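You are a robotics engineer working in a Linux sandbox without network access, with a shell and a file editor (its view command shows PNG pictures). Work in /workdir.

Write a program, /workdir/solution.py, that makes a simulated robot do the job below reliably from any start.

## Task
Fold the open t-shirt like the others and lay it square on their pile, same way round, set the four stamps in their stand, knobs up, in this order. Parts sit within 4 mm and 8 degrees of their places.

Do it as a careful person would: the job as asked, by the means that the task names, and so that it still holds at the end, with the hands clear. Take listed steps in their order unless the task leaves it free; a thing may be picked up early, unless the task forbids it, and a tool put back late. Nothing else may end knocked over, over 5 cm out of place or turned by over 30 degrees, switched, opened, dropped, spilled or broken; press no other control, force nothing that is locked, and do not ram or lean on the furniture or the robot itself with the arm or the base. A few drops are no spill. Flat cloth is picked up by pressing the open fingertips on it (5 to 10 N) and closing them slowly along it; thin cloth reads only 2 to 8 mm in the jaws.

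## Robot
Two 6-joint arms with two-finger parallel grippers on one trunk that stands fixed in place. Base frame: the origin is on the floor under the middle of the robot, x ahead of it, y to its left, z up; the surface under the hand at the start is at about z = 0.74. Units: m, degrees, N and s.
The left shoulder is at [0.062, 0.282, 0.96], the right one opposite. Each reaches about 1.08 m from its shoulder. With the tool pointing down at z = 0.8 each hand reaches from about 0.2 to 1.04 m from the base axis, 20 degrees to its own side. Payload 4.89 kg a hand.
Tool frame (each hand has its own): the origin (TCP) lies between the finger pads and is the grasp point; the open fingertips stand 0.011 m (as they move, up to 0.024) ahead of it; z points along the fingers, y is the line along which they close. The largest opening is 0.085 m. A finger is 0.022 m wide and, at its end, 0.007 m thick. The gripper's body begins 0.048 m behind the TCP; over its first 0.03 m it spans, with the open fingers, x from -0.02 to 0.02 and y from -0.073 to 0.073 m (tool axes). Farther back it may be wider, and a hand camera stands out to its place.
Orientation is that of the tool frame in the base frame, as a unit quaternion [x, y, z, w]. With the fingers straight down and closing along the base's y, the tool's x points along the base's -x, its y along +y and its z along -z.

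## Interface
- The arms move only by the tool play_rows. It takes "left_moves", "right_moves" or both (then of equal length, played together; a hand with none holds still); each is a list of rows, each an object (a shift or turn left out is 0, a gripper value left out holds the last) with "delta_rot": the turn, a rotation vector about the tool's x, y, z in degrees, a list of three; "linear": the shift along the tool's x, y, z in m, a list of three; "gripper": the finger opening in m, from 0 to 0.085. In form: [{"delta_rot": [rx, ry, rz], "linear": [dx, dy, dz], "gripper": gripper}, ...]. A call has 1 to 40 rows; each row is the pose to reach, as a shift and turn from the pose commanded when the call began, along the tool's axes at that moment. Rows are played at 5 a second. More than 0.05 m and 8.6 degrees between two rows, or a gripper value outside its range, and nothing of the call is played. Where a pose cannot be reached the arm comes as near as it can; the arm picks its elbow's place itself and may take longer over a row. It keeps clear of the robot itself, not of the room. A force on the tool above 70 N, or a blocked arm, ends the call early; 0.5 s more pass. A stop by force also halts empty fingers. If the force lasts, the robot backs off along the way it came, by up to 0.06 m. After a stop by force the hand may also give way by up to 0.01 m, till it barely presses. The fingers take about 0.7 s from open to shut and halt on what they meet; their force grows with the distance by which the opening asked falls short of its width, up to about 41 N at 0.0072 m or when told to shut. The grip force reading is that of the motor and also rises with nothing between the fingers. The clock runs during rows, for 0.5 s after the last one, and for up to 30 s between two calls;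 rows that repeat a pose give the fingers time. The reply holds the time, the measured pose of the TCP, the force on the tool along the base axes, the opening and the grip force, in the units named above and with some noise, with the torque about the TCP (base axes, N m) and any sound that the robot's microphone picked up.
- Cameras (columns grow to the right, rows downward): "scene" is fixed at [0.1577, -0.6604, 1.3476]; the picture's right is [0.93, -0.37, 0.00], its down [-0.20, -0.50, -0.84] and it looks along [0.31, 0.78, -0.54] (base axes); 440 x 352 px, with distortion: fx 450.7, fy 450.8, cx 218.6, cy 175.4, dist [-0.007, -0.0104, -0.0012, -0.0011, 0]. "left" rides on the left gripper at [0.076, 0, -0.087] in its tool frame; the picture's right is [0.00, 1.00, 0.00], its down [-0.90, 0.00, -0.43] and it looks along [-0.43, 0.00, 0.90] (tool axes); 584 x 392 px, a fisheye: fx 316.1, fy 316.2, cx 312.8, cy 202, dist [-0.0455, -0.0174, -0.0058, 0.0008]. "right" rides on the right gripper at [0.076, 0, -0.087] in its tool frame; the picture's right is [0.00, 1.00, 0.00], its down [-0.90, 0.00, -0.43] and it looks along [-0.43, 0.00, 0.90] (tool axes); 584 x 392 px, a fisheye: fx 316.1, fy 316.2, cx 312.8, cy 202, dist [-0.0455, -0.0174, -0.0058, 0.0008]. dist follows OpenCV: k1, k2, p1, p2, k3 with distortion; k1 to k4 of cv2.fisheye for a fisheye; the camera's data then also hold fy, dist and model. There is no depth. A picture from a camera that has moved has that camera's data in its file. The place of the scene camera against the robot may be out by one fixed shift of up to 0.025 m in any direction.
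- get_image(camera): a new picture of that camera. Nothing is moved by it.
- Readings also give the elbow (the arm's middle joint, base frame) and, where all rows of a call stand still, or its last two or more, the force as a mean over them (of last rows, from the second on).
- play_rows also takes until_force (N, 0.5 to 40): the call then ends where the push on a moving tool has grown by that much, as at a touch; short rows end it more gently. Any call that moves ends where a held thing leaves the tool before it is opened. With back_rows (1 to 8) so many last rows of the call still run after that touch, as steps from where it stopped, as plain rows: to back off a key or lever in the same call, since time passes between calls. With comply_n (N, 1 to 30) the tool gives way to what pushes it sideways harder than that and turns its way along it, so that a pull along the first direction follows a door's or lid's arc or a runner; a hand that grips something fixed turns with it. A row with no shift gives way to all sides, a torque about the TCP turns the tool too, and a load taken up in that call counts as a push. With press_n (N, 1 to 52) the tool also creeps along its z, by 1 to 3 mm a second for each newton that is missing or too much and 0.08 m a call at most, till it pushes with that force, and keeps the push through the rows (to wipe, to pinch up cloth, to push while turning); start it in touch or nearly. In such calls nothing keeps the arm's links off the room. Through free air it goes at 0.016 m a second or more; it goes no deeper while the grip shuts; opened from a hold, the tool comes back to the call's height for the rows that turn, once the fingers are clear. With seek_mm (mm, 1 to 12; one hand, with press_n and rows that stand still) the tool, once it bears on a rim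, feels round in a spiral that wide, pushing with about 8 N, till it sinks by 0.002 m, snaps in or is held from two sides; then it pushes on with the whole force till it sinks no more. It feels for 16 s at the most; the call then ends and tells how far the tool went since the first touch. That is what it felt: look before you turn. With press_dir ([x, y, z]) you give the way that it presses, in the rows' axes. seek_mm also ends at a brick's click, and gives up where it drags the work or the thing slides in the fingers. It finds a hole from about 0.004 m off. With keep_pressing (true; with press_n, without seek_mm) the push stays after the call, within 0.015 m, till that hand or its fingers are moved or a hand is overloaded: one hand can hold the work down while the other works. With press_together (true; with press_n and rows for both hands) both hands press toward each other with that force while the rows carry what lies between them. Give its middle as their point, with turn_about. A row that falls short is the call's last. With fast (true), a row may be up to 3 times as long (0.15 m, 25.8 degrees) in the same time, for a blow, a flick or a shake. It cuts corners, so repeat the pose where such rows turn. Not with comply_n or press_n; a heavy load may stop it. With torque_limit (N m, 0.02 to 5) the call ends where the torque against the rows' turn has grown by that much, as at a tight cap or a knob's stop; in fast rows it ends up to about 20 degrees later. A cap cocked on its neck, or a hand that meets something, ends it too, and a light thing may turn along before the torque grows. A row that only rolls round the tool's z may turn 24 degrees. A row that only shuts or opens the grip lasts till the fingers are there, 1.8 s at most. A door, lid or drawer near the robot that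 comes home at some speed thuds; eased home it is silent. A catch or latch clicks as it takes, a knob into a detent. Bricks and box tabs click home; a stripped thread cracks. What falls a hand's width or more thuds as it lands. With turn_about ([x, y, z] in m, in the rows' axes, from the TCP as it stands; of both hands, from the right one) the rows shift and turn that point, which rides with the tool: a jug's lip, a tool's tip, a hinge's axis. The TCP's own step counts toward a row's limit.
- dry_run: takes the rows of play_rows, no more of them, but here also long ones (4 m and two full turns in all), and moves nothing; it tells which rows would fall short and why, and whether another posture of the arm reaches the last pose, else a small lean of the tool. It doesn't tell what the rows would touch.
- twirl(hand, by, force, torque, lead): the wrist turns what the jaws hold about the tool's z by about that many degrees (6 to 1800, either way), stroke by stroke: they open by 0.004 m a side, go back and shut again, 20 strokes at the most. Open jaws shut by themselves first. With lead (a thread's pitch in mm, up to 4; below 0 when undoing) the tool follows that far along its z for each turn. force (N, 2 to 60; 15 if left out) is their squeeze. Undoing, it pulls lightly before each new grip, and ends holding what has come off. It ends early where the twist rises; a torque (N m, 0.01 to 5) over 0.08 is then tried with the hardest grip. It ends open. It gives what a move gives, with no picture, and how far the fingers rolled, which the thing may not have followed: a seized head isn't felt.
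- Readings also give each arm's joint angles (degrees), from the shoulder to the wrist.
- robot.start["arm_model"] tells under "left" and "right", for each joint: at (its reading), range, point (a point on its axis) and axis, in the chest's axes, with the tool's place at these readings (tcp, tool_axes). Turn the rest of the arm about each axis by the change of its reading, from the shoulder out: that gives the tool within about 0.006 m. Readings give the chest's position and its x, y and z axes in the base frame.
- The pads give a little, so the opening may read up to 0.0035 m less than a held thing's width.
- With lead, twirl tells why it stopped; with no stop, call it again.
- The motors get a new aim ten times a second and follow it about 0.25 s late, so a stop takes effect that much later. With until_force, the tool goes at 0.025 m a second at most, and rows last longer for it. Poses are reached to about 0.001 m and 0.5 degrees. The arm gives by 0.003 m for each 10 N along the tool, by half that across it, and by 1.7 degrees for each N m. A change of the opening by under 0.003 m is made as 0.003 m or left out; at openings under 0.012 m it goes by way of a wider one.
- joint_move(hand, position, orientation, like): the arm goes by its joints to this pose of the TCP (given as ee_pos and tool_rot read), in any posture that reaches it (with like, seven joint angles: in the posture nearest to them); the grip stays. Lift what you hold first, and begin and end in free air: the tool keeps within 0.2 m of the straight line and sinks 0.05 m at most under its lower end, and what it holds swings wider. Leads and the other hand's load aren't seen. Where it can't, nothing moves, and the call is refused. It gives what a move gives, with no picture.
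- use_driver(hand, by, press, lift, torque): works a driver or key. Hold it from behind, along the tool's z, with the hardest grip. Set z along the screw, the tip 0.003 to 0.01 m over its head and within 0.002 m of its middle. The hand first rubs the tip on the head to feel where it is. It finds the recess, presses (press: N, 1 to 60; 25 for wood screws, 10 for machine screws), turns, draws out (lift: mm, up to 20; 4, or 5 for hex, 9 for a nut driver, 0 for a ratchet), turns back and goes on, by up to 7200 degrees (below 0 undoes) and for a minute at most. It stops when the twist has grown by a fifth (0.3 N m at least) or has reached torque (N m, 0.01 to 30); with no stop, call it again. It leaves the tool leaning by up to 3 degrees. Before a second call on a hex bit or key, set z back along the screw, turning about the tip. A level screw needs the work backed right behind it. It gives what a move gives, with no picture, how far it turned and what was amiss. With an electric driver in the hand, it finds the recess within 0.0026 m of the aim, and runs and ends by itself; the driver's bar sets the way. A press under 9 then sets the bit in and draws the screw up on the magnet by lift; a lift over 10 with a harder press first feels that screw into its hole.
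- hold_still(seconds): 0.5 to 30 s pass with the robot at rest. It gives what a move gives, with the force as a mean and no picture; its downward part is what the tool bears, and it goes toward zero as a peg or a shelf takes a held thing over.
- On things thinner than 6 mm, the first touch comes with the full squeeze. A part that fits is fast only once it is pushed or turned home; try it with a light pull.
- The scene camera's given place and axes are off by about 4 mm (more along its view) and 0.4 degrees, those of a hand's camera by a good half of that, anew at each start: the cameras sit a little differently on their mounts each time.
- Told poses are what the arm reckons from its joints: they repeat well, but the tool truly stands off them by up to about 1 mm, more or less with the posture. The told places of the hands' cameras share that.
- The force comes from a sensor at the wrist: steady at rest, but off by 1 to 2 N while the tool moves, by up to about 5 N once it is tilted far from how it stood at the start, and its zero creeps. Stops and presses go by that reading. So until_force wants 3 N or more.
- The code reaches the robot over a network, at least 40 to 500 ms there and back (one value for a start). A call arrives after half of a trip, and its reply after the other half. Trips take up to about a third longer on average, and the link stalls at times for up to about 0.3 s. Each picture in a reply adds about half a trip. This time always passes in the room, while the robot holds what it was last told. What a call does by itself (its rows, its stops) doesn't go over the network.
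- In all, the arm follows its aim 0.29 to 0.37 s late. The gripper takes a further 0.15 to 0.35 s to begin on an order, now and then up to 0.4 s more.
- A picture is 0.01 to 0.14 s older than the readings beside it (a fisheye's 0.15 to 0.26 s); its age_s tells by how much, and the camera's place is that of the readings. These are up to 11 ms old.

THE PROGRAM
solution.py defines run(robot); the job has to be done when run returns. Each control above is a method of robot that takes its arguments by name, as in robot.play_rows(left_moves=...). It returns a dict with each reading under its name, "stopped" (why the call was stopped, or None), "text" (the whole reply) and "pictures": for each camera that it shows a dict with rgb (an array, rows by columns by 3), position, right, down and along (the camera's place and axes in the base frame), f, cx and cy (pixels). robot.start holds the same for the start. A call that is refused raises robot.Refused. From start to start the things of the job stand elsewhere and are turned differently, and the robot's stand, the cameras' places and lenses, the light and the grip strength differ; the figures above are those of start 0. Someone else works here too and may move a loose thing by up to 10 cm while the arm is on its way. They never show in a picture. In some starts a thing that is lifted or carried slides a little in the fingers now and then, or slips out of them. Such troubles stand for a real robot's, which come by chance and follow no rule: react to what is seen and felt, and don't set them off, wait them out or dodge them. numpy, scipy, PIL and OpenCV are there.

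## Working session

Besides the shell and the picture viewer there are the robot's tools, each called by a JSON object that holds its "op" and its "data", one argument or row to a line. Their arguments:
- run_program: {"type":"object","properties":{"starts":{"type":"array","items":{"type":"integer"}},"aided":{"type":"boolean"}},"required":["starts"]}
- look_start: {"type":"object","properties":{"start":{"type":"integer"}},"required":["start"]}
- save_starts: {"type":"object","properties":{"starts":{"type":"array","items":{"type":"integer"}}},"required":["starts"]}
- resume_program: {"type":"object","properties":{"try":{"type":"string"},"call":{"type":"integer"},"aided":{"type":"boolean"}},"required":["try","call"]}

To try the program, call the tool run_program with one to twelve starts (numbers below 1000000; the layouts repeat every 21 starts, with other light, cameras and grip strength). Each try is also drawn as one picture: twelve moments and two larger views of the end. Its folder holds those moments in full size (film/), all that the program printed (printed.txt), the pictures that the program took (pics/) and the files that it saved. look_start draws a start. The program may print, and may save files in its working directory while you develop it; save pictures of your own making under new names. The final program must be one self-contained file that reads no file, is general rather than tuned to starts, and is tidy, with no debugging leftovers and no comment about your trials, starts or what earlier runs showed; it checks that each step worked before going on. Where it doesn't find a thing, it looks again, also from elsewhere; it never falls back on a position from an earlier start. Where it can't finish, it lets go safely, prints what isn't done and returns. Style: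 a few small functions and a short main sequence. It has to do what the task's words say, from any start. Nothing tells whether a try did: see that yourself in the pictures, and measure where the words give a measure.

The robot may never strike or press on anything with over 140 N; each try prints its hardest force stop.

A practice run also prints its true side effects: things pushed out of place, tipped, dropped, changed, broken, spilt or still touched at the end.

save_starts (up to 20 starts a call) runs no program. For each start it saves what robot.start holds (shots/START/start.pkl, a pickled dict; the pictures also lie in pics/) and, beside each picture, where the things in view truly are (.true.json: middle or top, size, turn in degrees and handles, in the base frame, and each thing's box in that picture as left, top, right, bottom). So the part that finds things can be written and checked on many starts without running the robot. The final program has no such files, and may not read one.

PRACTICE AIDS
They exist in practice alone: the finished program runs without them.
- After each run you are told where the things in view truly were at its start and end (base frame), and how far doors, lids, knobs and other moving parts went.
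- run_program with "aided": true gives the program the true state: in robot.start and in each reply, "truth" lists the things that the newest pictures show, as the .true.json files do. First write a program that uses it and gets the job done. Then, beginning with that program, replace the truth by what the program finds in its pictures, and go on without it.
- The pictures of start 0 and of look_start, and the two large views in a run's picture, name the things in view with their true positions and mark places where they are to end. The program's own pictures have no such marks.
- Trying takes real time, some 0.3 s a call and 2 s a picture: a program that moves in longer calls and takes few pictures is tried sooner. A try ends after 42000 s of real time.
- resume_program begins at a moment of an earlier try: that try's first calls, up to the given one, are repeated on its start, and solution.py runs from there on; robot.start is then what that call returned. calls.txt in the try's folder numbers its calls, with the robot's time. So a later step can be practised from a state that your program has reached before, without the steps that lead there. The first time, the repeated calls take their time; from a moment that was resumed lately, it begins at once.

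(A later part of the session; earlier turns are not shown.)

```bash
cd /workdir; cat dev/final.py
```

```text
"""Folds a t-shirt on to its pile, then sets four stamps in their stand. Metres, degrees and newtons."""
from collections import namedtuple
from contextlib import suppress

import cv2
import numpy as np
from scipy.ndimage import binary_fill_holes, distance_transform_edt, gaussian_filter1d
from scipy.optimize import least_squares
from scipy.spatial.transform import Rotation, Slerp

TABLE = 0.74
OPEN = 0.085
EASY_REACH = 0.55
TRIES = 5
UP = np.array([0.0, 0.0, 1.0])
UPRIGHT = np.zeros(2)
ALONG, ACROSS = 0, 1
CAMERA = np.array([0.076, 0, -0.087])
SEARCH_SPOTS = [np.array([x, y]) for x in (0.45, 0.75) for y in (-0.6, -0.2, 0.2, 0.6)]

# The outline of half a t-shirt: along it from the hem to the neck, and out from its middle line.
HALF_SHIRT = np.array([(-0.22, 0), (-0.22, 0.166), (0.04, 0.169), (0.025, 0.206), (0.117, 0.259),
                       (0.186, 0.142), (0.228, 0.056), (0.215, 0.001)])
HALF_PILE = np.array([0.107, 0.088])
HALF_STAND = np.array([0.116, 0.032])
STAMP_RADIUS = 0.0233
STAMP_LENGTH = 0.048
KNOB_WIDTH = 0.0255
KNOB_TOP = TABLE + 0.046
STAND_TOP = TABLE + 0.018
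HOLE_FLOOR = TABLE + 0.006
PITCH = 0.056
HOLES = np.array([(PITCH * (i - 1.5), 0) for i in range(4)])

Pose = namedtuple('Pose', 'pos rot grip', defaults=[None])
Thing = namedtuple('Thing', 'name shape radius turn look z score')


class Trouble(Exception):
    """A step cannot be finished."""


# ---------------------------------------------------------------- geometry

def unit(degrees):
    return np.array([np.cos(np.radians(degrees)), np.sin(np.radians(degrees))])


def azimuth(vector):
    return np.degrees(np.arctan2(vector[1], vector[0]))


def wrap(degrees):
    return (degrees + 180) % 360 - 180


def spin(degrees):
    return Rotation.from_euler('z', degrees, degrees=True)


def orient(yaw, lean=UPRIGHT):
    """Fingers down, turned by yaw, their tips swung by the level vector lean."""
    swing = Rotation.from_rotvec([lean[1], -lean[0], 0], degrees=True)
    return swing * Rotation.from_euler('yz', [180, yaw], degrees=True)


def yaw_of(pose):
    x, y, _, _ = pose.rot.as_quat()
    return wrap(2 * azimuth([y, -x]))


def tips_at(xy, height, rot):
    """The pose that has the lowest edge of the nearly shut fingertips this high over the table."""
    x, y, z = rot.as_matrix().T
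    edge = 0.011 * abs(x[2]) + 0.008 * abs(y[2])
    return Pose(np.r_[xy, TABLE + height + edge] - 0.023 * z, rot)


def apart(a, b):
    return np.linalg.norm(a.pos - b.pos), np.degrees((a.rot.inv() * b.rot).magnitude())


def between(a, b, share):
    turn = Slerp([0, 1], Rotation.concatenate([a.rot, b.rot]))
    return Pose(a.pos + (b.pos - a.pos) * share, turn(share), b.grip)


def shifted(pose, shift, grip=None):
    return Pose(pose.pos + shift, pose.rot, pose.grip if grip is None else grip)


class Frame:
    """Level axes on the table: u along the heading, v to its left."""

    def __init__(self, origin, heading):
        self.origin, self.heading = np.asarray(origin, float), heading
        self.axes = np.array([unit(heading), unit(heading + 90)])

    def at(self, uv):
        return self.origin + np.asarray(uv) @ self.axes

    def local(self, xy):
        return (np.asarray(xy) - self.origin) @ self.axes.T


# ---------------------------------------------------------------- moving

class Hand:
    """One arm, moved through poses given in the base frame."""

    def __init__(self, robot, side):
        self.robot, self.side = robot, side
        self.base = np.array(robot.start['arm_model'][side]['point'][0][:2])
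        self.read(robot.start)
        self.aim, self.view = self.pose, None

    def read(self, reply):
        self.pose = Pose(np.array(reply[self.side + '_ee_pos']), Rotation.from_quat(reply[self.side + '_tool_rot']))
        self.gap, self.load = reply[self.side + '_finger_gap'], reply[self.side + '_ft_force'][2]
        self.squeeze = reply[self.side + '_grip_force']

    def rows(self, poses):
        back, turn, rows = self.aim.rot.inv(), np.zeros(3), []
        for pose in poses:
            direct = (back * pose.rot).as_rotvec(degrees=True)
            long_way = direct * (1 - 360 / (np.linalg.norm(direct) + 1e-9))
            turn = min(direct, long_way, key=lambda vector: np.linalg.norm(vector - turn))
            rows.append({'linear': back.apply(pose.pos - self.aim.pos).tolist(), 'delta_rot': turn.tolist(),
                         **({} if pose.grip is None else {'gripper': float(pose.grip)})})
        return {self.side + '_moves': rows}

    def play(self, poses, **options):
        """One call; tells whether it got to its last pose."""
        try:
            reply = self.robot.play_rows(**self.rows(poses), **options)
        except self.robot.Refused:
            reply = {**self.robot.hold_still(seconds=0.5), 'stopped': 'refused'}
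        self.read(reply)
        miss, twist = apart(self.pose, poses[-1])
        arrived = not reply['stopped'] and miss <= 0.008 and twist <= 4
        self.aim = Pose(*poses[-1][:2]) if arrived and 'press_n' not in options else self.pose
        return arrived

    def move(self, ways, step=0.045, **options):
        """Passes through the poses; tells whether it got to the last."""
        poses = []
        for a, b in zip([self.aim] + ways, ways):
            distance, turn = apart(a, b)
            count = int(max(distance / step, turn / 8.4)) + 1
            poses += [between(a, b, (i + 1) / count) for i in range(count)]
        return all(self.play(poses[first:first + 40], **options) for first in range(0, len(poses), 40))

    def go(self, ways, **options):
        if not self.move(ways, **options):
            raise Trouble(f'the {self.side} hand was stopped on its way')

    def eased(self, pose, by):
        """The pose, moved toward where the arm reaches with ease (away from there, if by is below 0)."""
        out = pose.pos[:2] - self.base
        excess = np.linalg.norm(out) - EASY_REACH
        return shifted(pose, np.r_[-unit(azimuth(out)) * np.sign(excess) * min(by, abs(excess)), 0])

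    def route(self, pose, clear=0.1):
        """A way to the pose from above, turning so that the wrist stays off its stop."""
        rises = [max(0, TABLE + clear - p.pos[2]) for p in (self.aim, pose)]
        start, end = (self.eased(shifted(p, rise * UP), rise / 4) for p, rise in zip((self.aim, pose), rises))
        ahead = azimuth((start.pos + end.pos)[:2] / 2 - self.base)
        half_turn = spin((wrap(yaw_of(end) - ahead) - wrap(yaw_of(start) - ahead)) / 2)
        middle = between(start._replace(rot=half_turn * start.rot), end._replace(rot=half_turn.inv() * end.rot), 0.5)
        distance, twist = apart(start, end)
        return [start._replace(grip=None), self.eased(middle, min(0.1, distance / 4 + twist / 1500)), end, pose]

    def reaches(self, pose, spare=0.012):
        """Whether the arm gets to the pose with a little to spare."""
        return 'short' not in self.robot.dry_run(**self.rows(self.route(pose) + [self.eased(pose, -spare)]))['text']

    def travel(self, pose, clear=0.1):
        self.go(self.route(pose, clear))

    def park(self):
        pose = Pose(np.r_[self.base * (1, 1.3) + (0.38, 0), TABLE + 0.3], orient(0))
        if apart(self.aim, pose)[0] > 0.02:
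            self.travel(pose)

    def settle(self):
        """Lets the arm come to rest; later moves are reckoned from where it then stands."""
        self.move([self.aim])
        self.aim = self.pose

    def picture(self):
        self.settle()
        self.view = balanced(self.robot.get_image(camera=self.side)['pictures'][self.side])
        return self.view


def take(hands, xy):
    """The hand that stands nearer to the place; the other one makes room."""
    nearest, *others = sorted(hands, key=lambda hand: np.linalg.norm(hand.base - xy))
    park_all(others)
    return nearest


def park_all(hands):
    for hand in hands:
        hand.park()


def in_reach(hand, xy, height, yaw, lean=UPRIGHT, axis=None, spare=0.012):
    """Fingertips at xy, leaning no more than is needed beyond lean (along axis alone, if given) to get there."""
    out = unit(azimuth(xy - hand.base)) * np.sign(np.linalg.norm(xy - hand.base) - EASY_REACH)
    swing = out if axis is None else axis * np.sign(axis @ out)
    for extra in range(0, 70, 5):
        for share in (1, 0.5) if axis is None and extra > 10 else (1,):
            tilt = lean * share + extra * swing
            pose = tips_at(xy, height, orient(yaw, tilt))
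            if np.linalg.norm(tilt) < 62 and hand.reaches(pose, spare):
                return pose
    raise Trouble(f'{xy.round(2)} is out of reach')
< truncated lines 260-620 >
... smooth_sleeve(hand, edge, inward):
    """Puts the held edge back and strokes the cuff on top toward it."""
    hand.move([shifted(hand.aim, np.r_[-0.035 * inward, -0.005])], step=0.015)
    release(hand, 0.04, -0.03 * inward)
    stroke = [tips_at(edge + depth * inward, height, hand.aim.rot)._replace(grip=0) for depth, height in STROKE]
    hand.move(stroke, step=0.02)


def lift_packet(hand, shirt, side):
    """Takes the folded shirt by one side, along with the sleeve that lies on top, and stands it up on the other."""
    inward = unit(shirt.heading - 90 * side)
    for attempt in range(TRIES):
        points = outline(hand, shirt, (0.1, 0), TABLE + 0.015)
        middle = (span(points, ALONG, 0, 0.02)[0] + points[:, 0].max()) / 2 + 0.005
        reach = np.median([max(side * span(points, ACROSS, middle + off, 0.01)) for off in (-0.04, 0, 0.04)])
        edge = shirt.at((middle, side * reach))
        if not grip_edge(hand, edge, inward, 0, DEEP_BITE):
            continue
        if hand.gap < WITH_SLEEVE and attempt < 2:
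            smooth_sleeve(hand, edge, inward)
            continue
        yaw, hinge = yaw_of(hand.aim), edge + (DEEP_BITE.shut[0] + HANG) * inward
        arc = [in_reach(hand, hinge - HANG * unit(angle)[0] * inward, 0.015 + HANG * unit(angle)[1], yaw,
                        DEEP_BITE.lean * (1 - angle / 90) * inward, inward) for angle in (20, 45, 70, 90)]
        if hand.move(arc, step=0.03) and holds(hand):
            return
        release(hand, 0.04)
    raise Trouble('the folded t-shirt could not be picked up')


def lay_on_pile(hand, shirt, pile, height, side):
    """Turns the packet over like a page on to the pile, well short of its far side."""
    lift_packet(hand, shirt, -side)
    yaw = yaw_of(hand.aim) + pile.heading - shirt.heading
    out, end = unit(pile.heading + 90 * side), pile.at((0.01, -0.012 * side))
    poses = [edge_pose(hand, end + along * HANG * out, height + 0.012 + up * HANG, yaw, lean, out)
             for along, up, lean in LAY_DOWN]
    if not (hand.move(poses[:2], step=0.03) and holds(hand)):
        raise Trouble('the t-shirt did not get to the pile')
    hand.settle()
    hand.move(poses[2:], step=0.03)
    release(hand, 0.04, DRAW_BACK * out)


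def tug(hand, pile, height, side, bite, start, end):
    """Takes that side's edge at start, or farther in if it is not there, and draws it to end."""
    out = unit(pile.heading + 90 * side)
    start, end = pile.at(np.multiply([start, end], (1, side)))
    for edge in (start - depth * out for depth in (0, 0.018, 0.036)):
        if grip_edge(hand, edge, -out, height, bite):
            tips, yaw = edge - bite.shut[0] * out, yaw_of(hand.aim)
            hand.move([edge_pose(hand, tips + share * (end - edge), height + bite.shut[1] + lift, yaw, lean, out)
                       for share, lift, lean in TUG], step=0.015)
            release(hand, 0.04, DRAW_BACK * out)
            return
    raise Trouble('the t-shirt could not be drawn square')


def draw_square(hand, pile, height):
    """Draws the edge that falls short on by both ends, the other partly following, till both lie alike."""
    for widest, slack in ((LAID_WIDTH, 0.012), (np.inf, 0.017), (np.inf, 0.026)):
        edges = span(outline(hand, pile, (0, 0), TABLE + height + 0.02), ACROSS, 0, 0.06)
        side = -np.sign(edges.sum())
        near, far = sorted(side * edges)
        far = min(far, near + widest)
        pull = -(near + far) / 1.58
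        if near < -0.18:
            raise Trouble('a sleeve hangs off the pile')
        if near + far > -slack:
            return
        tug(hand, pile, height, side, THIN_BITE, (0.06, far - 0.008), (0.068, far - 0.008 + pull))
        tug(hand, pile, height, side, THICK_BITE, (-0.05, far - 0.006 + 0.65 * pull), (-0.05, far - 0.002 + pull))


def pat_flat(hand, pile, height):
    """Presses the open fingertips on the shirt, spot by spot."""
    yaw = closing_yaw(hand, pile.origin, pile.heading)
    spots = [in_reach(hand, pile.at(uv), height + 0.055, yaw)._replace(grip=0.06) for uv in PATS]
    hand.travel(spots[0], clear=height + 0.1)
    for spot in spots:
        hand.move([shifted(spot, -depth * UP) for depth in (0, 0.038, 0.053, 0.053)])
        hand.move([spot])


def check_square(hand, pile, height):
    points = outline(hand, pile, (0, 0), TABLE + height + 0.012)
    if np.any(abs(points) > HALF_PILE + 0.025):
        raise Trouble('the t-shirt sticks out over the pile')


def fold_shirt(hands):
    shirt = locate(hands, SHIRT, [glimpse(hands[0].robot, SHIRT)])
    pile = find_pile(hands, shirt, shirt.at([(0, -0.4), (0, 0.4)]))
    hand, side = take(hands, pile.origin), np.sign(shirt.local(pile.origin)[1])
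    shirt = locate([hand], SHIRT, [shirt.origin])
    fold_in_half(hand, shirt)
    fold_side(hand, shirt, -side, overlap=0.03, height=0.035)
    fold_side(hand, shirt, side, overlap=0.053, height=0.04)
    pile, height = survey_pile(hand, find_pile([hand], shirt, [pile.origin]))
    lay_on_pile(hand, shirt, pile, height, side)
    draw_square(hand, pile, height)
    pat_flat(hand, pile, height)
    check_square(hand, pile, height)


# ---------------------------------------------------------------- the stamps

# A fallen stamp rights itself once it is turned up by twice this angle.
TILT = 38
NUDGES = [np.zeros(2)] + [0.0015 * ring * unit(angle) for ring in (1, 2) for angle in range(0, 360, 60 // ring)]


def pinpoint(hand, thing, xy, bias, turns=(0, 50, -50, 90, -90, 120, -120, 150, -150)):
    """The middle of a stamp or hole (None if it is not there) and the yaw of this close look from right above."""
    ahead = azimuth(xy - hand.base)
    for turn in turns:
        rot = orient(ahead + turn, unit(ahead) * max(0, abs(turn) - 90) * 0.45)
        pose = Pose(np.r_[xy - rot.apply(CAMERA - (0.006, 0, 0))[:2], KNOB_TOP + 0.065], rot)
        if hand.reaches(pose):
            hand.travel(pose, clear=0.11)
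            centre = rim_centre(hand.picture(), thing, xy)
            return (None if centre is None else centre - Frame((0, 0), ahead + turn).at(bias)), ahead + turn
    return None, None


def camera_bias(hand, stand):
    """How far the camera's mounting puts close looks off: one hole, seen from two sides, has to agree."""
    for hole in stand.at(HOLES[[1, 2, 0, 3]]):
        looks = [pinpoint(hand, HOLE, hole, np.zeros(2), side * np.array([70, 90, 40, 120])) for side in (1, -1)]
        (first, yaw1), (second, yaw2) = looks
        if first is not None and second is not None:
            return np.linalg.solve((Frame((0, 0), yaw1).axes - Frame((0, 0), yaw2).axes).T, first - second)
    raise Trouble('the holes of the stand were not made out')


def off_stand(stand, places):
    return np.linalg.norm(np.maximum(abs(stand.local(places)) - HALF_STAND, 0), axis=-1)


def covered(picture, place):
    red, green, _ = colours(picture, place + grid(0.014, 0.002), STAND_TOP + 0.01)
    return np.percentile(red - green, 85) > 0.13


def clear_of(taken, places):
    return np.all([np.linalg.norm(places - place, axis=-1) > 0.035 for place in taken], axis=0)


def stamp_spots(picture, stand, margin, taken, least):
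    """Places that look like a stamp, within the margin round the stand and off the taken ones; the likeliest first."""
    for _ in HOLES:
        score, frame = find(picture, STAMP_AFAR, stand.origin, HALF_STAND[0] + margin,
                            lambda places: (off_stand(stand, places) < margin) & clear_of(taken, places))
        if score < least * STAMP.score:
            return
        taken = [*taken, frame.origin]
        yield frame.origin


def stamp_sightings(hand, stand, seated):
    """Where loose stamps seem to be: at the stand, which the hand has in view, round it, and seen from elsewhere."""
    overview, sides = hand.view, stand.at([(0, 0.18), (0, -0.18)])
    yield from stamp_spots(overview, stand, 0.025, seated, 0.6)
    yield from stamp_spots(overview, stand, 0.38, seated, 0.7)
    for least in (0.7, 0.55):
        for _, picture in views([hand], [*sides, stand.origin]):
            yield from stamp_spots(picture, stand, 0.38, seated, least)


def fallen_stamp(picture, around):
    """The frame of a stamp on its side, from the white band round its foot toward its knob; None if there is none."""
    score, band = match(picture, BAND, around, 0.03, range(0, BAND.turn, 4), 0.001)

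    def wood(frame):
        return brown(*colours(picture, frame.at(grid(0.006, 0.002) + (0.021, 0)), BAND.z)).mean()

    stamp = max(band, Frame(band.origin, band.heading + 180), key=wood)
    if score > BAND.score and wood(stamp) > 0:
        return stamp


def next_stamp(hand, stand, seated, bias):
    """The frame and the stance of a stamp that is not at one of the seated places."""
    for spot in stamp_sightings(hand, stand, seated):
        centre, _ = pinpoint(hand, STAMP, spot, bias)
        if centre is not None and off_stand(stand, centre) > 0.02:
            return Frame(centre, 0), 'upright'
        centre = rim_centre(hand.view, STAMP._replace(z=KNOB_TOP), spot)
        if centre is not None and off_stand(stand, centre) > 0.02:
            return Frame(centre, azimuth(centre - hand.base) + 90), 'upturned'
        fallen = fallen_stamp(hand.view, spot)
        if fallen:
            return fallen, 'fallen'
        score, perched = find(hand.view, STAMP, spot, 0.02)
        if score > 0.65 * STAMP.score and off_stand(stand, perched.origin) < 0.03 and clear_of(seated, perched.origin):
            return perched, 'perched'
    raise Trouble('a stamp was not found')


def grip_stamp(hand, pose, width):
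    """Comes down on the pose with open fingers and shuts them; tells if they hold something of that width."""
    hand.travel(shifted(pose, 0.04 * UP, width + 0.034), clear=0.11)
    hand.settle()
    if hand.move([pose], until_force=8) and hand.move([shifted(pose, 0, 0)]) and abs(hand.gap - width) < 0.005:
        return True
    let_go(hand)
    return False


def put_down(hand, spot, lean=0):
    """Stands the held stamp on the table, the fingers leaning outward, or sideways where the arm lacks room."""
    yaw = azimuth(spot - hand.base) + 90 * (lean > 0 and np.linalg.norm(spot - hand.base) < EASY_REACH)
    hand.travel(in_reach(hand, spot, 0.05, yaw, lean * unit(yaw)), clear=0.13)
    set_down(hand)


def bare_spot(picture, stand):
    """The place beside the stand that has the most of the bare, grey table top round it."""
    local = grid(0.28, 0.004)
    field, beside = stand.at(local), np.all(abs(local) < (0.085, 0.2), axis=2)
    red, green, blue = colours(picture, field, TABLE + 0.01)
    room = distance_transform_edt((abs(red - blue) < 0.25) & (green > -1.2) & (off_stand(stand, field) > 0))
    return field[beside][room[beside].argmax()]


def rescue_grips(hand, stand, stamp, stance):
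    """Pose, width and lean of grips on a stamp that is not upright on the table: by its knob, ends or foot."""
    def room(*places):
        return off_stand(stand, stamp.at(places)).min()

    if stance == 'perched':
        yield in_reach(hand, stamp.origin, 0.035, closing_yaw(hand, stamp.origin, stand.heading + 90)), KNOB_WIDTH, 0
        return
    if stance == 'fallen' and room((0, 0)) < 0.033 and room((-0.024, 0), (0.056, 0)) > 0.012:
        middle = stamp.at((0.016, 0))
        yield in_reach(hand, middle, 0.005, closing_yaw(hand, middle, stamp.heading)), STAMP_LENGTH, 0
    ahead = azimuth(stamp.origin - hand.base)
    yaw = ahead + np.clip(wrap(stamp.heading - ahead), -160, 160)
    height = 0.008 if stance == 'fallen' and room((-0.004, -0.04), (-0.004, 0.04)) > 0.016 else 0.02
    yield in_reach(hand, stamp.at((-0.004, 0)), height, yaw, -TILT * unit(stamp.heading)), 2 * STAMP_RADIUS, TILT


def stand_up(hand, stand, stamp, stance, spot):
    """Brings such a stamp to the spot, where it comes to stand, or at least to lie with room round it."""
    for pose, width, lean in rescue_grips(hand, stand, stamp, stance):
        if grip_stamp(hand, pose, width):
            put_down(hand, spot, lean)
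            return


def lower_stamp(hand, hold, hole):
    """Lowers the held stamp till it bears; on the rim it lifts and tries close by. Tells if it got to the floor."""
    turn = spin(azimuth(hole - hand.base) - yaw_of(hold))
    down = Pose(turn.apply(hold.pos) + np.r_[hole, HOLE_FLOOR], turn * hold.rot)
    hand.travel(shifted(down, 0.022 * UP), clear=0.11)
    for nudge in NUDGES:
        hand.settle()
        hand.go([shifted(down, np.r_[nudge, 0.016])])
        hand.move([shifted(down, np.r_[nudge, -0.003])], until_force=8)
        if hand.pose.pos[2] - down.pos[2] < 0.004 or not holds(hand):
            return holds(hand)
        hand.go([shifted(hand.aim, 0.005 * UP)])
    return False


def seat_stamp(hand, centre, hole, bias):
    """Brings an upright stamp to the hole, or back if it does not go in; tells if it was felt to sit."""
    tips = in_reach(hand, centre, 0.023, azimuth(centre - hand.base))
    if not grip_stamp(hand, shifted(tips, tips.rot.apply([0, 0, 0.012]) * (1, 1, 0)), KNOB_WIDTH):
        return False
    offset, closing = hand.pose.pos - np.r_[centre, TABLE], unit(yaw_of(hand.pose) + 90)
    hold = Pose(offset - np.r_[closing * (offset[:2] @ closing), 0], hand.pose.rot)
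    hole, _ = pinpoint(hand, HOLE, hole, bias)
    if hole is not None and lower_stamp(hand, hold, hole):
        let_go(hand)
        return True
    put_down(hand, centre)
    return False


def set_stamps(hands):
    stand = locate(hands, STAND, [glimpse(hands[0].robot, STAND)])
    hand = take(hands, stand.origin)
    bias, seated = camera_bias(hand, stand), np.zeros(len(HOLES), bool)
    for _ in range(TRIES * len(HOLES)):
        found = locate([hand], STAND, [stand.origin])
        stand = Frame(found.origin, stand.heading + wrap(2 * (found.heading - stand.heading)) / 2)
        holes, overview = stand.at(HOLES), hand.view
        seated &= [covered(overview, hole) for hole in holes]
        if seated.all():
            return
        stamp, stance = next_stamp(hand, stand, holes[seated], bias)
        try:
            if stance == 'upright':
                seated[seated.argmin()] = seat_stamp(hand, stamp.origin, holes[seated.argmin()], bias)
            else:
                stand_up(hand, stand, stamp, stance, bare_spot(overview, stand))
        except Trouble:
            set_down(hand)
    raise Trouble('the stand is not full')


# ---------------------------------------------------------------- the job

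def run(robot):
    hands = [Hand(robot, 'left'), Hand(robot, 'right')]
    for job, step in (('folding the t-shirt on to its pile', fold_shirt),
                      ('setting the stamps in their stand', set_stamps),
                      ('moving the hands clear', park_all)):
        try:
            step(hands)
        except (Trouble, robot.Refused) as trouble:
            print(f'Not done: {job}; {trouble}.')
            for hand in hands:
                set_down(hand)
```

```bash
cd /workdir; sed -n 255,470p dev/final.py
```

```text
    rays = np.dstack([points, np.full(points.shape[:2], z)]) - picture['position']
    x, y, depth = (rays @ picture[axis] for axis in ('right', 'down', 'along'))
    off = np.hypot(x, y) + 1e-9
    angle = np.arctan2(off, depth)
    on_hand = len(picture['dist']) == 4
    scale = angle * np.polyval([*picture['dist'][::-1], 1], angle ** 2) / off if on_hand else np.tan(angle) / off
    columns, rows = picture['cx'] + picture['f'] * x * scale, picture['cy'] + picture['fy'] * y * scale
    logs = cv2.remap(picture['logs'], columns.astype(np.float32), rows.astype(np.float32), cv2.INTER_LINEAR,
                     borderValue=(np.nan,) * 3)
    behind_fingers = on_hand & (y > 0.13 * depth) & (abs(x) > 0.29 * depth)
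    logs[(angle > 0.95) | behind_fingers] = np.nan
    return logs.transpose(2, 0, 1)


def ramp(value, low, high):
    """Runs from -1 at low to 1 at high; 0 for what is unseen."""
    return np.nan_to_num(np.clip(2 * (value - low) / (high - low) - 1, -1, 1))


def blue_dye(red, green, blue):
    return ramp(np.minimum(blue - np.maximum(red, green), blue + 1.8), 0.18, 0.3)


def cloth(*logs):
    dye = blue_dye(*logs)
    return np.where(binary_fill_holes(dye > 0.5), 1, dye)


def pale_wood(red, green, blue):
    around = cv2.blur(np.nan_to_num(red).clip(-0.5, 0.5), (len(red) // 12,) * 2)
    return np.where((blue < -1.6) & (red < -1.5), 1, ramp(red - around, -0.04, 0.08))


def brown(red, green, blue):
    return ramp(red - green - 0.05 * green.clip(-1, 0), 0.03, 0.2)


def brown_not_black(red, green, blue):
    return brown(red - np.interp(green, (-1.8, -1.1), (0.18, 0)), green, blue)


def dark(red, green, blue):
    return -np.nan_to_num(red)


def white_line(red, green, blue):
    return ramp(cv2.morphologyEx(np.nan_to_num(blue), cv2.MORPH_TOPHAT, np.ones((9, 9))), 0.2, 0.7)


def in_shirt(u, v):
    inside = np.zeros(u.shape, bool)
    for (u0, v0), (u1, v1) in zip(HALF_SHIRT, HALF_SHIRT[1:]):
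        inside ^= ((v0 <= abs(v)) != (v1 <= abs(v))) & (u < u0 + (u1 - u0) * (abs(v) - v0) / (v1 - v0))
    return inside


def in_pile(u, v):
    return (abs(u) < HALF_PILE[0]) & (abs(v) < HALF_PILE[1])


def in_stand(u, v):
    return (abs(u) < HALF_STAND[0]) & (abs(v) < HALF_STAND[1]) & (np.hypot(u % PITCH - PITCH / 2, v) > STAMP_RADIUS)


def in_disc(u, v):
    return np.hypot(u, v) < STAMP_RADIUS


def in_band(u, v):
    return (abs(u) < 0.002) & (abs(v) < 0.018)


SHIRT = Thing('the open t-shirt', in_shirt, 0.31, 360, cloth, TABLE + 0.004, 0.55)
PILE = Thing('the pile', in_pile, 0.17, 180, cloth, TABLE + 0.035, 0.65)
STAND = Thing('the stamp stand', in_stand, 0.14, 180, pale_wood, STAND_TOP, 0.5)
STAMP = Thing('a loose stamp', in_disc, 0.04, 1, brown, TABLE + 0.015, 0.65)
STAMP_AFAR = STAMP._replace(look=brown_not_black)
BAND = Thing('the band of a stamp', in_band, 0.032, 180, white_line, TABLE + 0.035, 0.72)
HOLE = Thing('a hole', in_disc, 0.04, 1, dark, STAND_TOP, 0.05)


def grid(half, cell):
    steps = np.arange(-round(half / cell), round(half / cell) + 1) * cell
    return np.dstack(np.meshgrid(steps, steps, indexing='ij'))


def match(picture, thing, around, spread, headings, cell, allowed=None):
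    """Score and frame of the best place for the thing: its look is inside its shape and not round it."""
    field, patch = around + grid(thing.radius + spread, cell), grid(thing.radius, cell)
    seen = thing.look(*colours(picture, field, thing.z)).astype(np.float32)
    places = field[:1 - len(patch), :1 - len(patch)] - patch[0, 0]
    best = -np.inf, Frame(around, 0)
    for heading in headings:
        mask = thing.shape(*Frame((0, 0), heading).local(patch).transpose(2, 0, 1)).astype(np.float32)
        band = cv2.dilate(mask, np.ones((2 * round(0.012 / cell) + 1,) * 2, np.uint8)) - mask
        scores = cv2.matchTemplate(seen, (mask / mask.sum() - band / band.sum()) / 2, cv2.TM_CCORR)
        if allowed:
            scores[~allowed(places)] = -1
        if scores.max() > best[0]:
            best = scores.max(), Frame(places.reshape(-1, 2)[scores.argmax()], heading)
    return best


def find(picture, thing, around, spread, allowed=None):
    _, rough = match(picture, thing, around, spread, range(0, thing.turn, 6), 0.004, allowed)
    return match(picture, thing, rough.origin, 0.006, rough.heading + np.arange(-4, 4.1, 0.5), 0.0015)


def rim_centre(picture, thing, around):
    """Middle of a stamp or a hole from the edge round it; None where no such circle is near."""
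    score, frame = match(picture, thing, around, 0.02, [0], 0.001)
    centre = frame.origin
    ways, radii = unit(np.arange(0, 360, 5)).T, STAMP_RADIUS + np.linspace(-0.006, 0.006, 61)
    for _ in range(3):
        light = np.exp(colours(picture, centre + ways[:, None] * radii[:, None], thing.z)).sum(axis=0)
        rim = radii[gaussian_filter1d(np.nan_to_num(light), 2, order=1).argmax(axis=1)]
        fit = least_squares(lambda p: ways @ p[:2] + p[2] - rim, [0, 0, np.median(rim)], loss='cauchy', f_scale=3e-4)
        centre = centre + fit.x[:2]
    middle, edge = np.median(colours(picture, centre + ways * np.array([[[0.005]], [[0.02]]]), thing.z)[0], axis=1)
    is_round = np.mean(abs(fit.fun) < 7e-4) > 0.45 and abs(fit.x[2] - STAMP_RADIUS) < 0.0018
    if is_round and score > 0.5 * thing.score and middle > edge - 0.6:
        return centre


def look(hand, xy, height=0.38):
    """A picture from above the place, or from as near there as the arm gets."""
    yaw = azimuth(xy - hand.base)
    for back in np.arange(0, 0.45, 0.04):
        rot = orient(yaw, unit(yaw) * (np.degrees(np.arctan2(back, height)) - 10))
        pose = Pose(np.r_[xy - back * unit(yaw), TABLE + height] - rot.apply(CAMERA), rot, OPEN)
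        if hand.reaches(pose):
            hand.travel(pose)
            return hand.picture()
    raise Trouble(f'the {hand.side} hand gets no view of {xy.round(2)}')


def glimpse(robot, thing):
    """Where the robot's first pictures suggest that the thing is."""
    found = [find(balanced(picture), thing, np.array([0.65, 0]), 0.6) for picture in robot.start['pictures'].values()]
    return max(found, key=lambda scored: scored[0])[1].origin


def views(hands, guesses):
    """Spots, each with a picture from above it: the guesses first, then the rest of the table."""
    for spot in [*guesses] + sorted(SEARCH_SPOTS, key=lambda spot: np.linalg.norm(spot - guesses[0])):
        if min(np.linalg.norm(spot - hand.base) for hand in hands) < 1:
            with suppress(Trouble):
                yield spot, look(take(hands, spot), spot)


def locate(hands, thing, guesses, allowed=None):
    """The thing's frame, as seen from right above it."""
    for spot, picture in views(hands, guesses):
        score, frame = find(picture, thing, spot, 0.3, allowed)
        if score > 0.65 * thing.score and (score < thing.score or np.linalg.norm(frame.origin - spot) > 0.06):
            score, frame = find(look(take(hands, frame.origin), frame.origin), thing, frame.origin, 0.12, allowed)
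        if score > thing.score:
            return frame
    raise Trouble(f'{thing.name} was not found')


def outline(hand, frame, spot, z):
    """Looks at the garment from above a spot of the frame, and gives its points in that frame."""
    field = grid(0.32, 0.002)
    for height in (0.38, 0.46):
        seen = cloth(*colours(look(hand, frame.at(spot), height), frame.at(field), z))
        _, parts = cv2.connectedComponents((seen > 0).astype(np.uint8))
        votes = np.bincount(parts[np.all(abs(field) < (0.22, 0.08), axis=2)], minlength=2)[1:]
        if votes.max() > 2000:
            return field[parts == 1 + votes.argmax()]
    raise Trouble('the t-shirt is no longer where it lay')


def span(points, axis, middle, half_width):
    """The least and greatest reach of the points along the axis, in a band that runs along it."""
    band = points[abs(points[:, 1 - axis] - middle) < half_width, axis]
    if not band.size:
        raise Trouble('the t-shirt is out of shape')
    return np.array([band.min(), band.max()])


# ---------------------------------------------------------------- folding the t-shirt

CROSS_FOLD = -0.027
# The hem's way to the collar: share of the distance, height, and lean of the fingers.
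HEM_ARCH = [(0.06, 0.04, 15), (0.22, 0.09, 40), (0.45, 0.125, 55), (0.7, 0.125, 60), (0.9, 0.08, 60), (1, 0.04, 55)]


def pinch(hand, xy, facing, opening=0.03):
    """Presses the open fingertips on the cloth and shuts them the way they face; tells if both layers came."""
    yaw = closing_yaw(hand, xy, facing)
    pose = in_reach(hand, xy, 0.005, yaw, UPRIGHT, unit(yaw), 0.004)._replace(grip=opening)
    hand.travel(shifted(pose, 0.02 * UP))
    hand.go([pose])
    creep = np.r_[-0.003 * unit(facing), 0]
    shutting = [shifted(pose, creep * share, opening * (1 - share)) for share in (0.17, 0.34, 0.51, 0.68, 1, 1, 1, 1)]
    hand.move([pose] * 4 + shutting, press_n=7, press_dir=pose.rot.inv().apply(-UP).tolist())
    if 0.0026 < hand.gap < 0.015:
        return True
    hand.move([shifted(hand.aim, 0.004 * UP, opening)] * 2)
    return False


def release(hand, opening, way=None):
    """Opens the upper finger more than the lower one and draws both out of the cloth, backward or the given way."""
    _, y, z = hand.aim.rot.as_matrix().T
    opened = shifted(hand.aim, 0.5 * opening * y * y[2], opening)
    retreat = -0.035 * z if way is None else np.r_[way, max(0.004, 0.07 * (-z[2] - 0.5))]
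    hand.move([opened] * 3 + [shifted(opened, retreat)], step=0.02)


def fold_in_half(hand, shirt):
    """Brings the hem over to the collar."""
    back = shirt.heading + 180
    for _ in range(TRIES):
        hem, _ = span(outline(hand, shirt, (-0.1, 0), TABLE + 0.004), ALONG, 0, 0.02)
```

```bash
cd /workdir; sed -n 470,625p dev/final.py; cat dev/sp.py; ls runs 2>/dev/null | tail -3; ls -d */ | head -30
```

```text
        hem, _ = span(outline(hand, shirt, (-0.1, 0), TABLE + 0.004), ALONG, 0, 0.02)
        if hem > CROSS_FOLD - 0.025:
            return
        held = hem + 0.022
        if pinch(hand, shirt.at((held, 0)), back):
            yaw, stride = yaw_of(hand.aim), 2 * (CROSS_FOLD - held)
            hand.move([in_reach(hand, shirt.at((held + stride * share, 0)), height, yaw, lean * unit(back))
                       for share, height, lean in HEM_ARCH], step=0.03)
            release(hand, 0.03)
    raise Trouble('the hem did not fold over')


def turn_over(hand, xy, lean, height):
    """Carries the pinched cloth in an arch to xy, the fingertips trailing, and lets go."""
    start = hand.aim
    end = in_reach(hand, xy, height, yaw_of(start), lean)
    shares = np.linspace(0, 1, 13)[1:]
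    eased = 0.35 * (1 - np.cos(np.pi * shares)) + 0.3 * shares
    hand.move([shifted(between(start, end, e), 0.075 * np.sin(np.pi * s) * UP) for s, e in zip(shares, eased)])
    release(hand, 0.03)


def fold_side(hand, shirt, side, overlap, height):
    """Turns one side in by its sleeve, which is let go this far past the middle line and this high."""
    for _ in range(TRIES):
        points = outline(hand, shirt, (0.09, 0.12 * side), TABLE + 0.008)
        cuff = points[np.where(points[:, 0] > 0, points[:, 1] * side, 0).argmax()]
        if cuff[1] * side < 0.13:
            return
        if pinch(hand, shirt.at(cuff - (0.015, 0.032 * side)), shirt.heading - 60 * side):
            turn_over(hand, shirt.at((0.095, -overlap * side)), 58 * unit(shirt.heading + 90 * side), height)
    raise Trouble('a sleeve did not fold in')


# ---------------------------------------------------------------- laying it on the pile

# A grip on a folded edge: lean and opening of the fingers, and the lower fingertip's depth past the edge and
# height over the ground: as it comes down, before the fingers shut, and once they are shut.
Bite = namedtuple('Bite', 'lean opening down before shut')
DEEP_BITE = Bite(58, 0.075, (-0.008, 0.001), (0.045, 0.001), (0.06, 0.016))
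THIN_BITE = Bite(25, 0.06, (-0.012, 0.006), (-0.008, 0.005), (0.01, 0.009))
THICK_BITE = Bite(25, 0.065, (-0.012, 0.014), (-0.008, 0.013), (0.008, 0.015))
# The jaws read at least this much when the top sleeve is between them.
WITH_SLEEVE = 0.0075
# The way of a stroke over that sleeve: depth past the edge and height.
STROKE = [(-0.01, 0.085), (0.095, 0.085), (0.095, 0.032), (0.015, 0.032), (0, 0.05)]
HANG = 0.12
LAID_WIDTH = 0.147
DRAW_BACK = 0.06
# The way down on to the pile: distance from its end and height, both in hanging lengths, and lean of the fingers.
LAY_DOWN = [(-1.6, 1.1, 0), (-1.15, 1.1, 0), (-0.72, 0.88, 5), (-0.35, 0.62, 12), (-0.1, 0.3, 25), (0, 0.03, 50)]
# The way of a tug: share of the distance, lift, and lean of the fingers.
TUG = [(0.1, 0.015, 42), (0.4, 0.02, 48), (0.8, 0.013, 54), (1, -0.003, 56)]
PATS = [(u, v * way) for u, way in ((0.03, 1), (-0.026, -1), (-0.062, 1)) for v in (-0.072, -0.024, 0.024, 0.072)]


def find_pile(hands, shirt, guesses):
    return locate(hands, PILE, guesses, lambda places: np.linalg.norm(places - shirt.origin, axis=-1) > 0.3)


def survey_pile(hand, rough):
    """The pile's frame, heading from its printed end to its collar, and its height, which is found by touch."""
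    picture = look(hand, rough.origin)
    over = in_reach(hand, rough.origin, 0.12, azimuth(rough.origin - hand.base))._replace(grip=0)
    hand.travel(over)
    hand.settle()
    if hand.move([shifted(over, -0.115 * UP)], until_force=3):
        raise Trouble('the pile was not felt')
    height = hand.pose.pos[2] - 0.023 + 0.0008 * hand.load - TABLE

    def dye_behind(heading):
        spots = rough.origin - 0.05 * unit(heading) + grid(0.04, 0.002)
        return blue_dye(*colours(picture, spots, TABLE + height)).mean()

    headings = min(rough.heading + np.arange(0, 360, 90), key=dye_behind) + np.arange(-8, 8.1, 0.5)
    _, pile = match(picture, PILE._replace(z=TABLE + height - 0.007), rough.origin, 0.025, headings, 0.0015)
    return pile, height


def grip_edge(hand, edge, inward, ground, bite):
    """Pushes one finger against a folded edge, along inward, while the other comes down on it; tells if it holds."""
    yaw = closing_yaw(hand, edge, azimuth(inward))
    rot = in_reach(hand, edge - 0.012 * inward, ground, yaw, bite.lean * inward, inward).rot
    _, y, z = rot.as_matrix().T
    y = y * np.sign(y[:2] @ inward)

    def lower_tip_at(place, opening):
        ahead = np.sqrt(0.057 ** 2 - (opening / 2 - 0.007) ** 2) - 0.033
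        tip = np.r_[edge + place[0] * inward, TABLE + ground + place[1] + 0.007 * abs(y[2])]
        return Pose(tip - ahead * z + opening / 2 * y, rot, opening)

    down = lower_tip_at(bite.down, bite.opening)
    hand.travel(shifted(down, 0.03 * UP), clear=ground + 0.1)
    hand.go([shifted(down, 0.01 * UP), down])
    hand.move([lower_tip_at(bite.before, bite.opening)], step=0.01)
    shutting = np.linspace((*bite.before, bite.opening), (*bite.shut, 0), 9)[1:]
    hand.move([lower_tip_at(stage[:2], stage[2]) for stage in [*shutting, shutting[-1], shutting[-1]]])
    if holds(hand):
        return True
    release(hand, 0.04, -0.02 * inward)
    return False


def edge_pose(hand, xy, height, yaw, lean, out):
    """The held edge at xy, the fingertips trailing by lean, with room to draw them back along out."""
    room = DRAW_BACK * out
    return shifted(in_reach(hand, xy + room, height, yaw, -lean * out, out, 0.004), np.r_[-room, 0])


def smooth_sleeve(hand, edge, inward):
    """Puts the held edge back and strokes the cuff on top toward it."""
    hand.move([shifted(hand.aim, np.r_[-0.035 * inward, -0.005])], step=0.015)
    release(hand, 0.04, -0.03 * inward)
    stroke = [tips_at(edge + depth * inward, height, hand.aim.rot)._replace(grip=0) for depth, height in STROKE]
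    hand.move(stroke, step=0.02)


def lift_packet(hand, shirt, side):
    """Takes the folded shirt by one side, along with the sleeve that lies on top, and stands it up on the other."""
    inward = unit(shirt.heading - 90 * side)
    for attempt in range(TRIES):
        points = outline(hand, shirt, (0.1, 0), TABLE + 0.015)
        middle = (span(points, ALONG, 0, 0.02)[0] + points[:, 0].max()) / 2 + 0.005
        reach = np.median([max(side * span(points, ACROSS, middle + off, 0.01)) for off in (-0.04, 0, 0.04)])
        edge = shirt.at((middle, side * reach))
        if not grip_edge(hand, edge, inward, 0, DEEP_BITE):
            continue
        if hand.gap < WITH_SLEEVE and attempt < 2:
            smooth_sleeve(hand, edge, inward)
            continue
        yaw, hinge = yaw_of(hand.aim), edge + (DEEP_BITE.shut[0] + HANG) * inward
        arc = [in_reach(hand, hinge - HANG * unit(angle)[0] * inward, 0.015 + HANG * unit(angle)[1], yaw,
                        DEEP_BITE.lean * (1 - angle / 90) * inward, inward) for angle in (20, 45, 70, 90)]
        if hand.move(arc, step=0.03) and holds(hand):
            return
        release(hand, 0.04)
    raise Trouble('the folded t-shirt could not be picked up')


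def lay_on_pile(hand, shirt, pile, height, side):
    """Turns the packet over like a page on to the pile, well short of its far side."""
    lift_packet(hand, shirt, -side)
    yaw = yaw_of(hand.aim) + pile.heading - shirt.heading
    out, end = unit(pile.heading + 90 * side), pile.at((0.01, -0.012 * side))
    poses = [edge_pose(hand, end + along * HANG * out, height + 0.012 + up * HANG, yaw, lean, out)
             for along, up, lean in LAY_DOWN]
    if not (hand.move(poses[:2], step=0.03) and holds(hand)):
        raise Trouble('the t-shirt did not get to the pile')
    hand.settle()
    hand.move(poses[2:], step=0.03)
    release(hand, 0.04, DRAW_BACK * out)


def tug(hand, pile, height, side, bite, start, end):
    """Takes that side's edge at start, or farther in if it is not there, and draws it to end."""
    out = unit(pile.heading + 90 * side)
# sp.py run first count cols : pictures of the stamp phase
import glob,cv2,numpy as np,os,sys,json
d='/workdir/runs/'+sys.argv[1]; a,n,cols=map(int,sys.argv[2:5])
C=sorted((int(os.path.basename(f).split('_')[0]),f) for f in glob.glob(d+'/pics/*.png') if '000_' not in f)
i0=[i for i,(k,f) in enumerate(C) if json.load(open(f[:-3]+'json'))['position'][2]<1.0][0]-1
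G=[l.split()[:2] for l in open(d+'/calls.txt') if 'get_image' in l]
ims=[]
for i in range(i0+a,min(len(C),i0+a+n)):
    k,f=C[i]; im=cv2.resize(cv2.imread(f)[:,80:540],None,fx=.7,fy=.7,interpolation=cv2.INTER_AREA); cv2.putText(im,f'{k} c{G[i][0]} {G[i][1]}s',(5,16),0,.5,(0,0,255),2); ims.append(im)
while len(ims)%cols: ims.append(ims[0]*0)
cv2.imwrite('/workdir/out/m.png',np.vstack([np.hstack(ims[i:i+cols]) for i in range(0,len(ims),cols)]))
052_start18
052_start6
052_start8
dev/
out/
pics/
runs/
shots/
start0/
```

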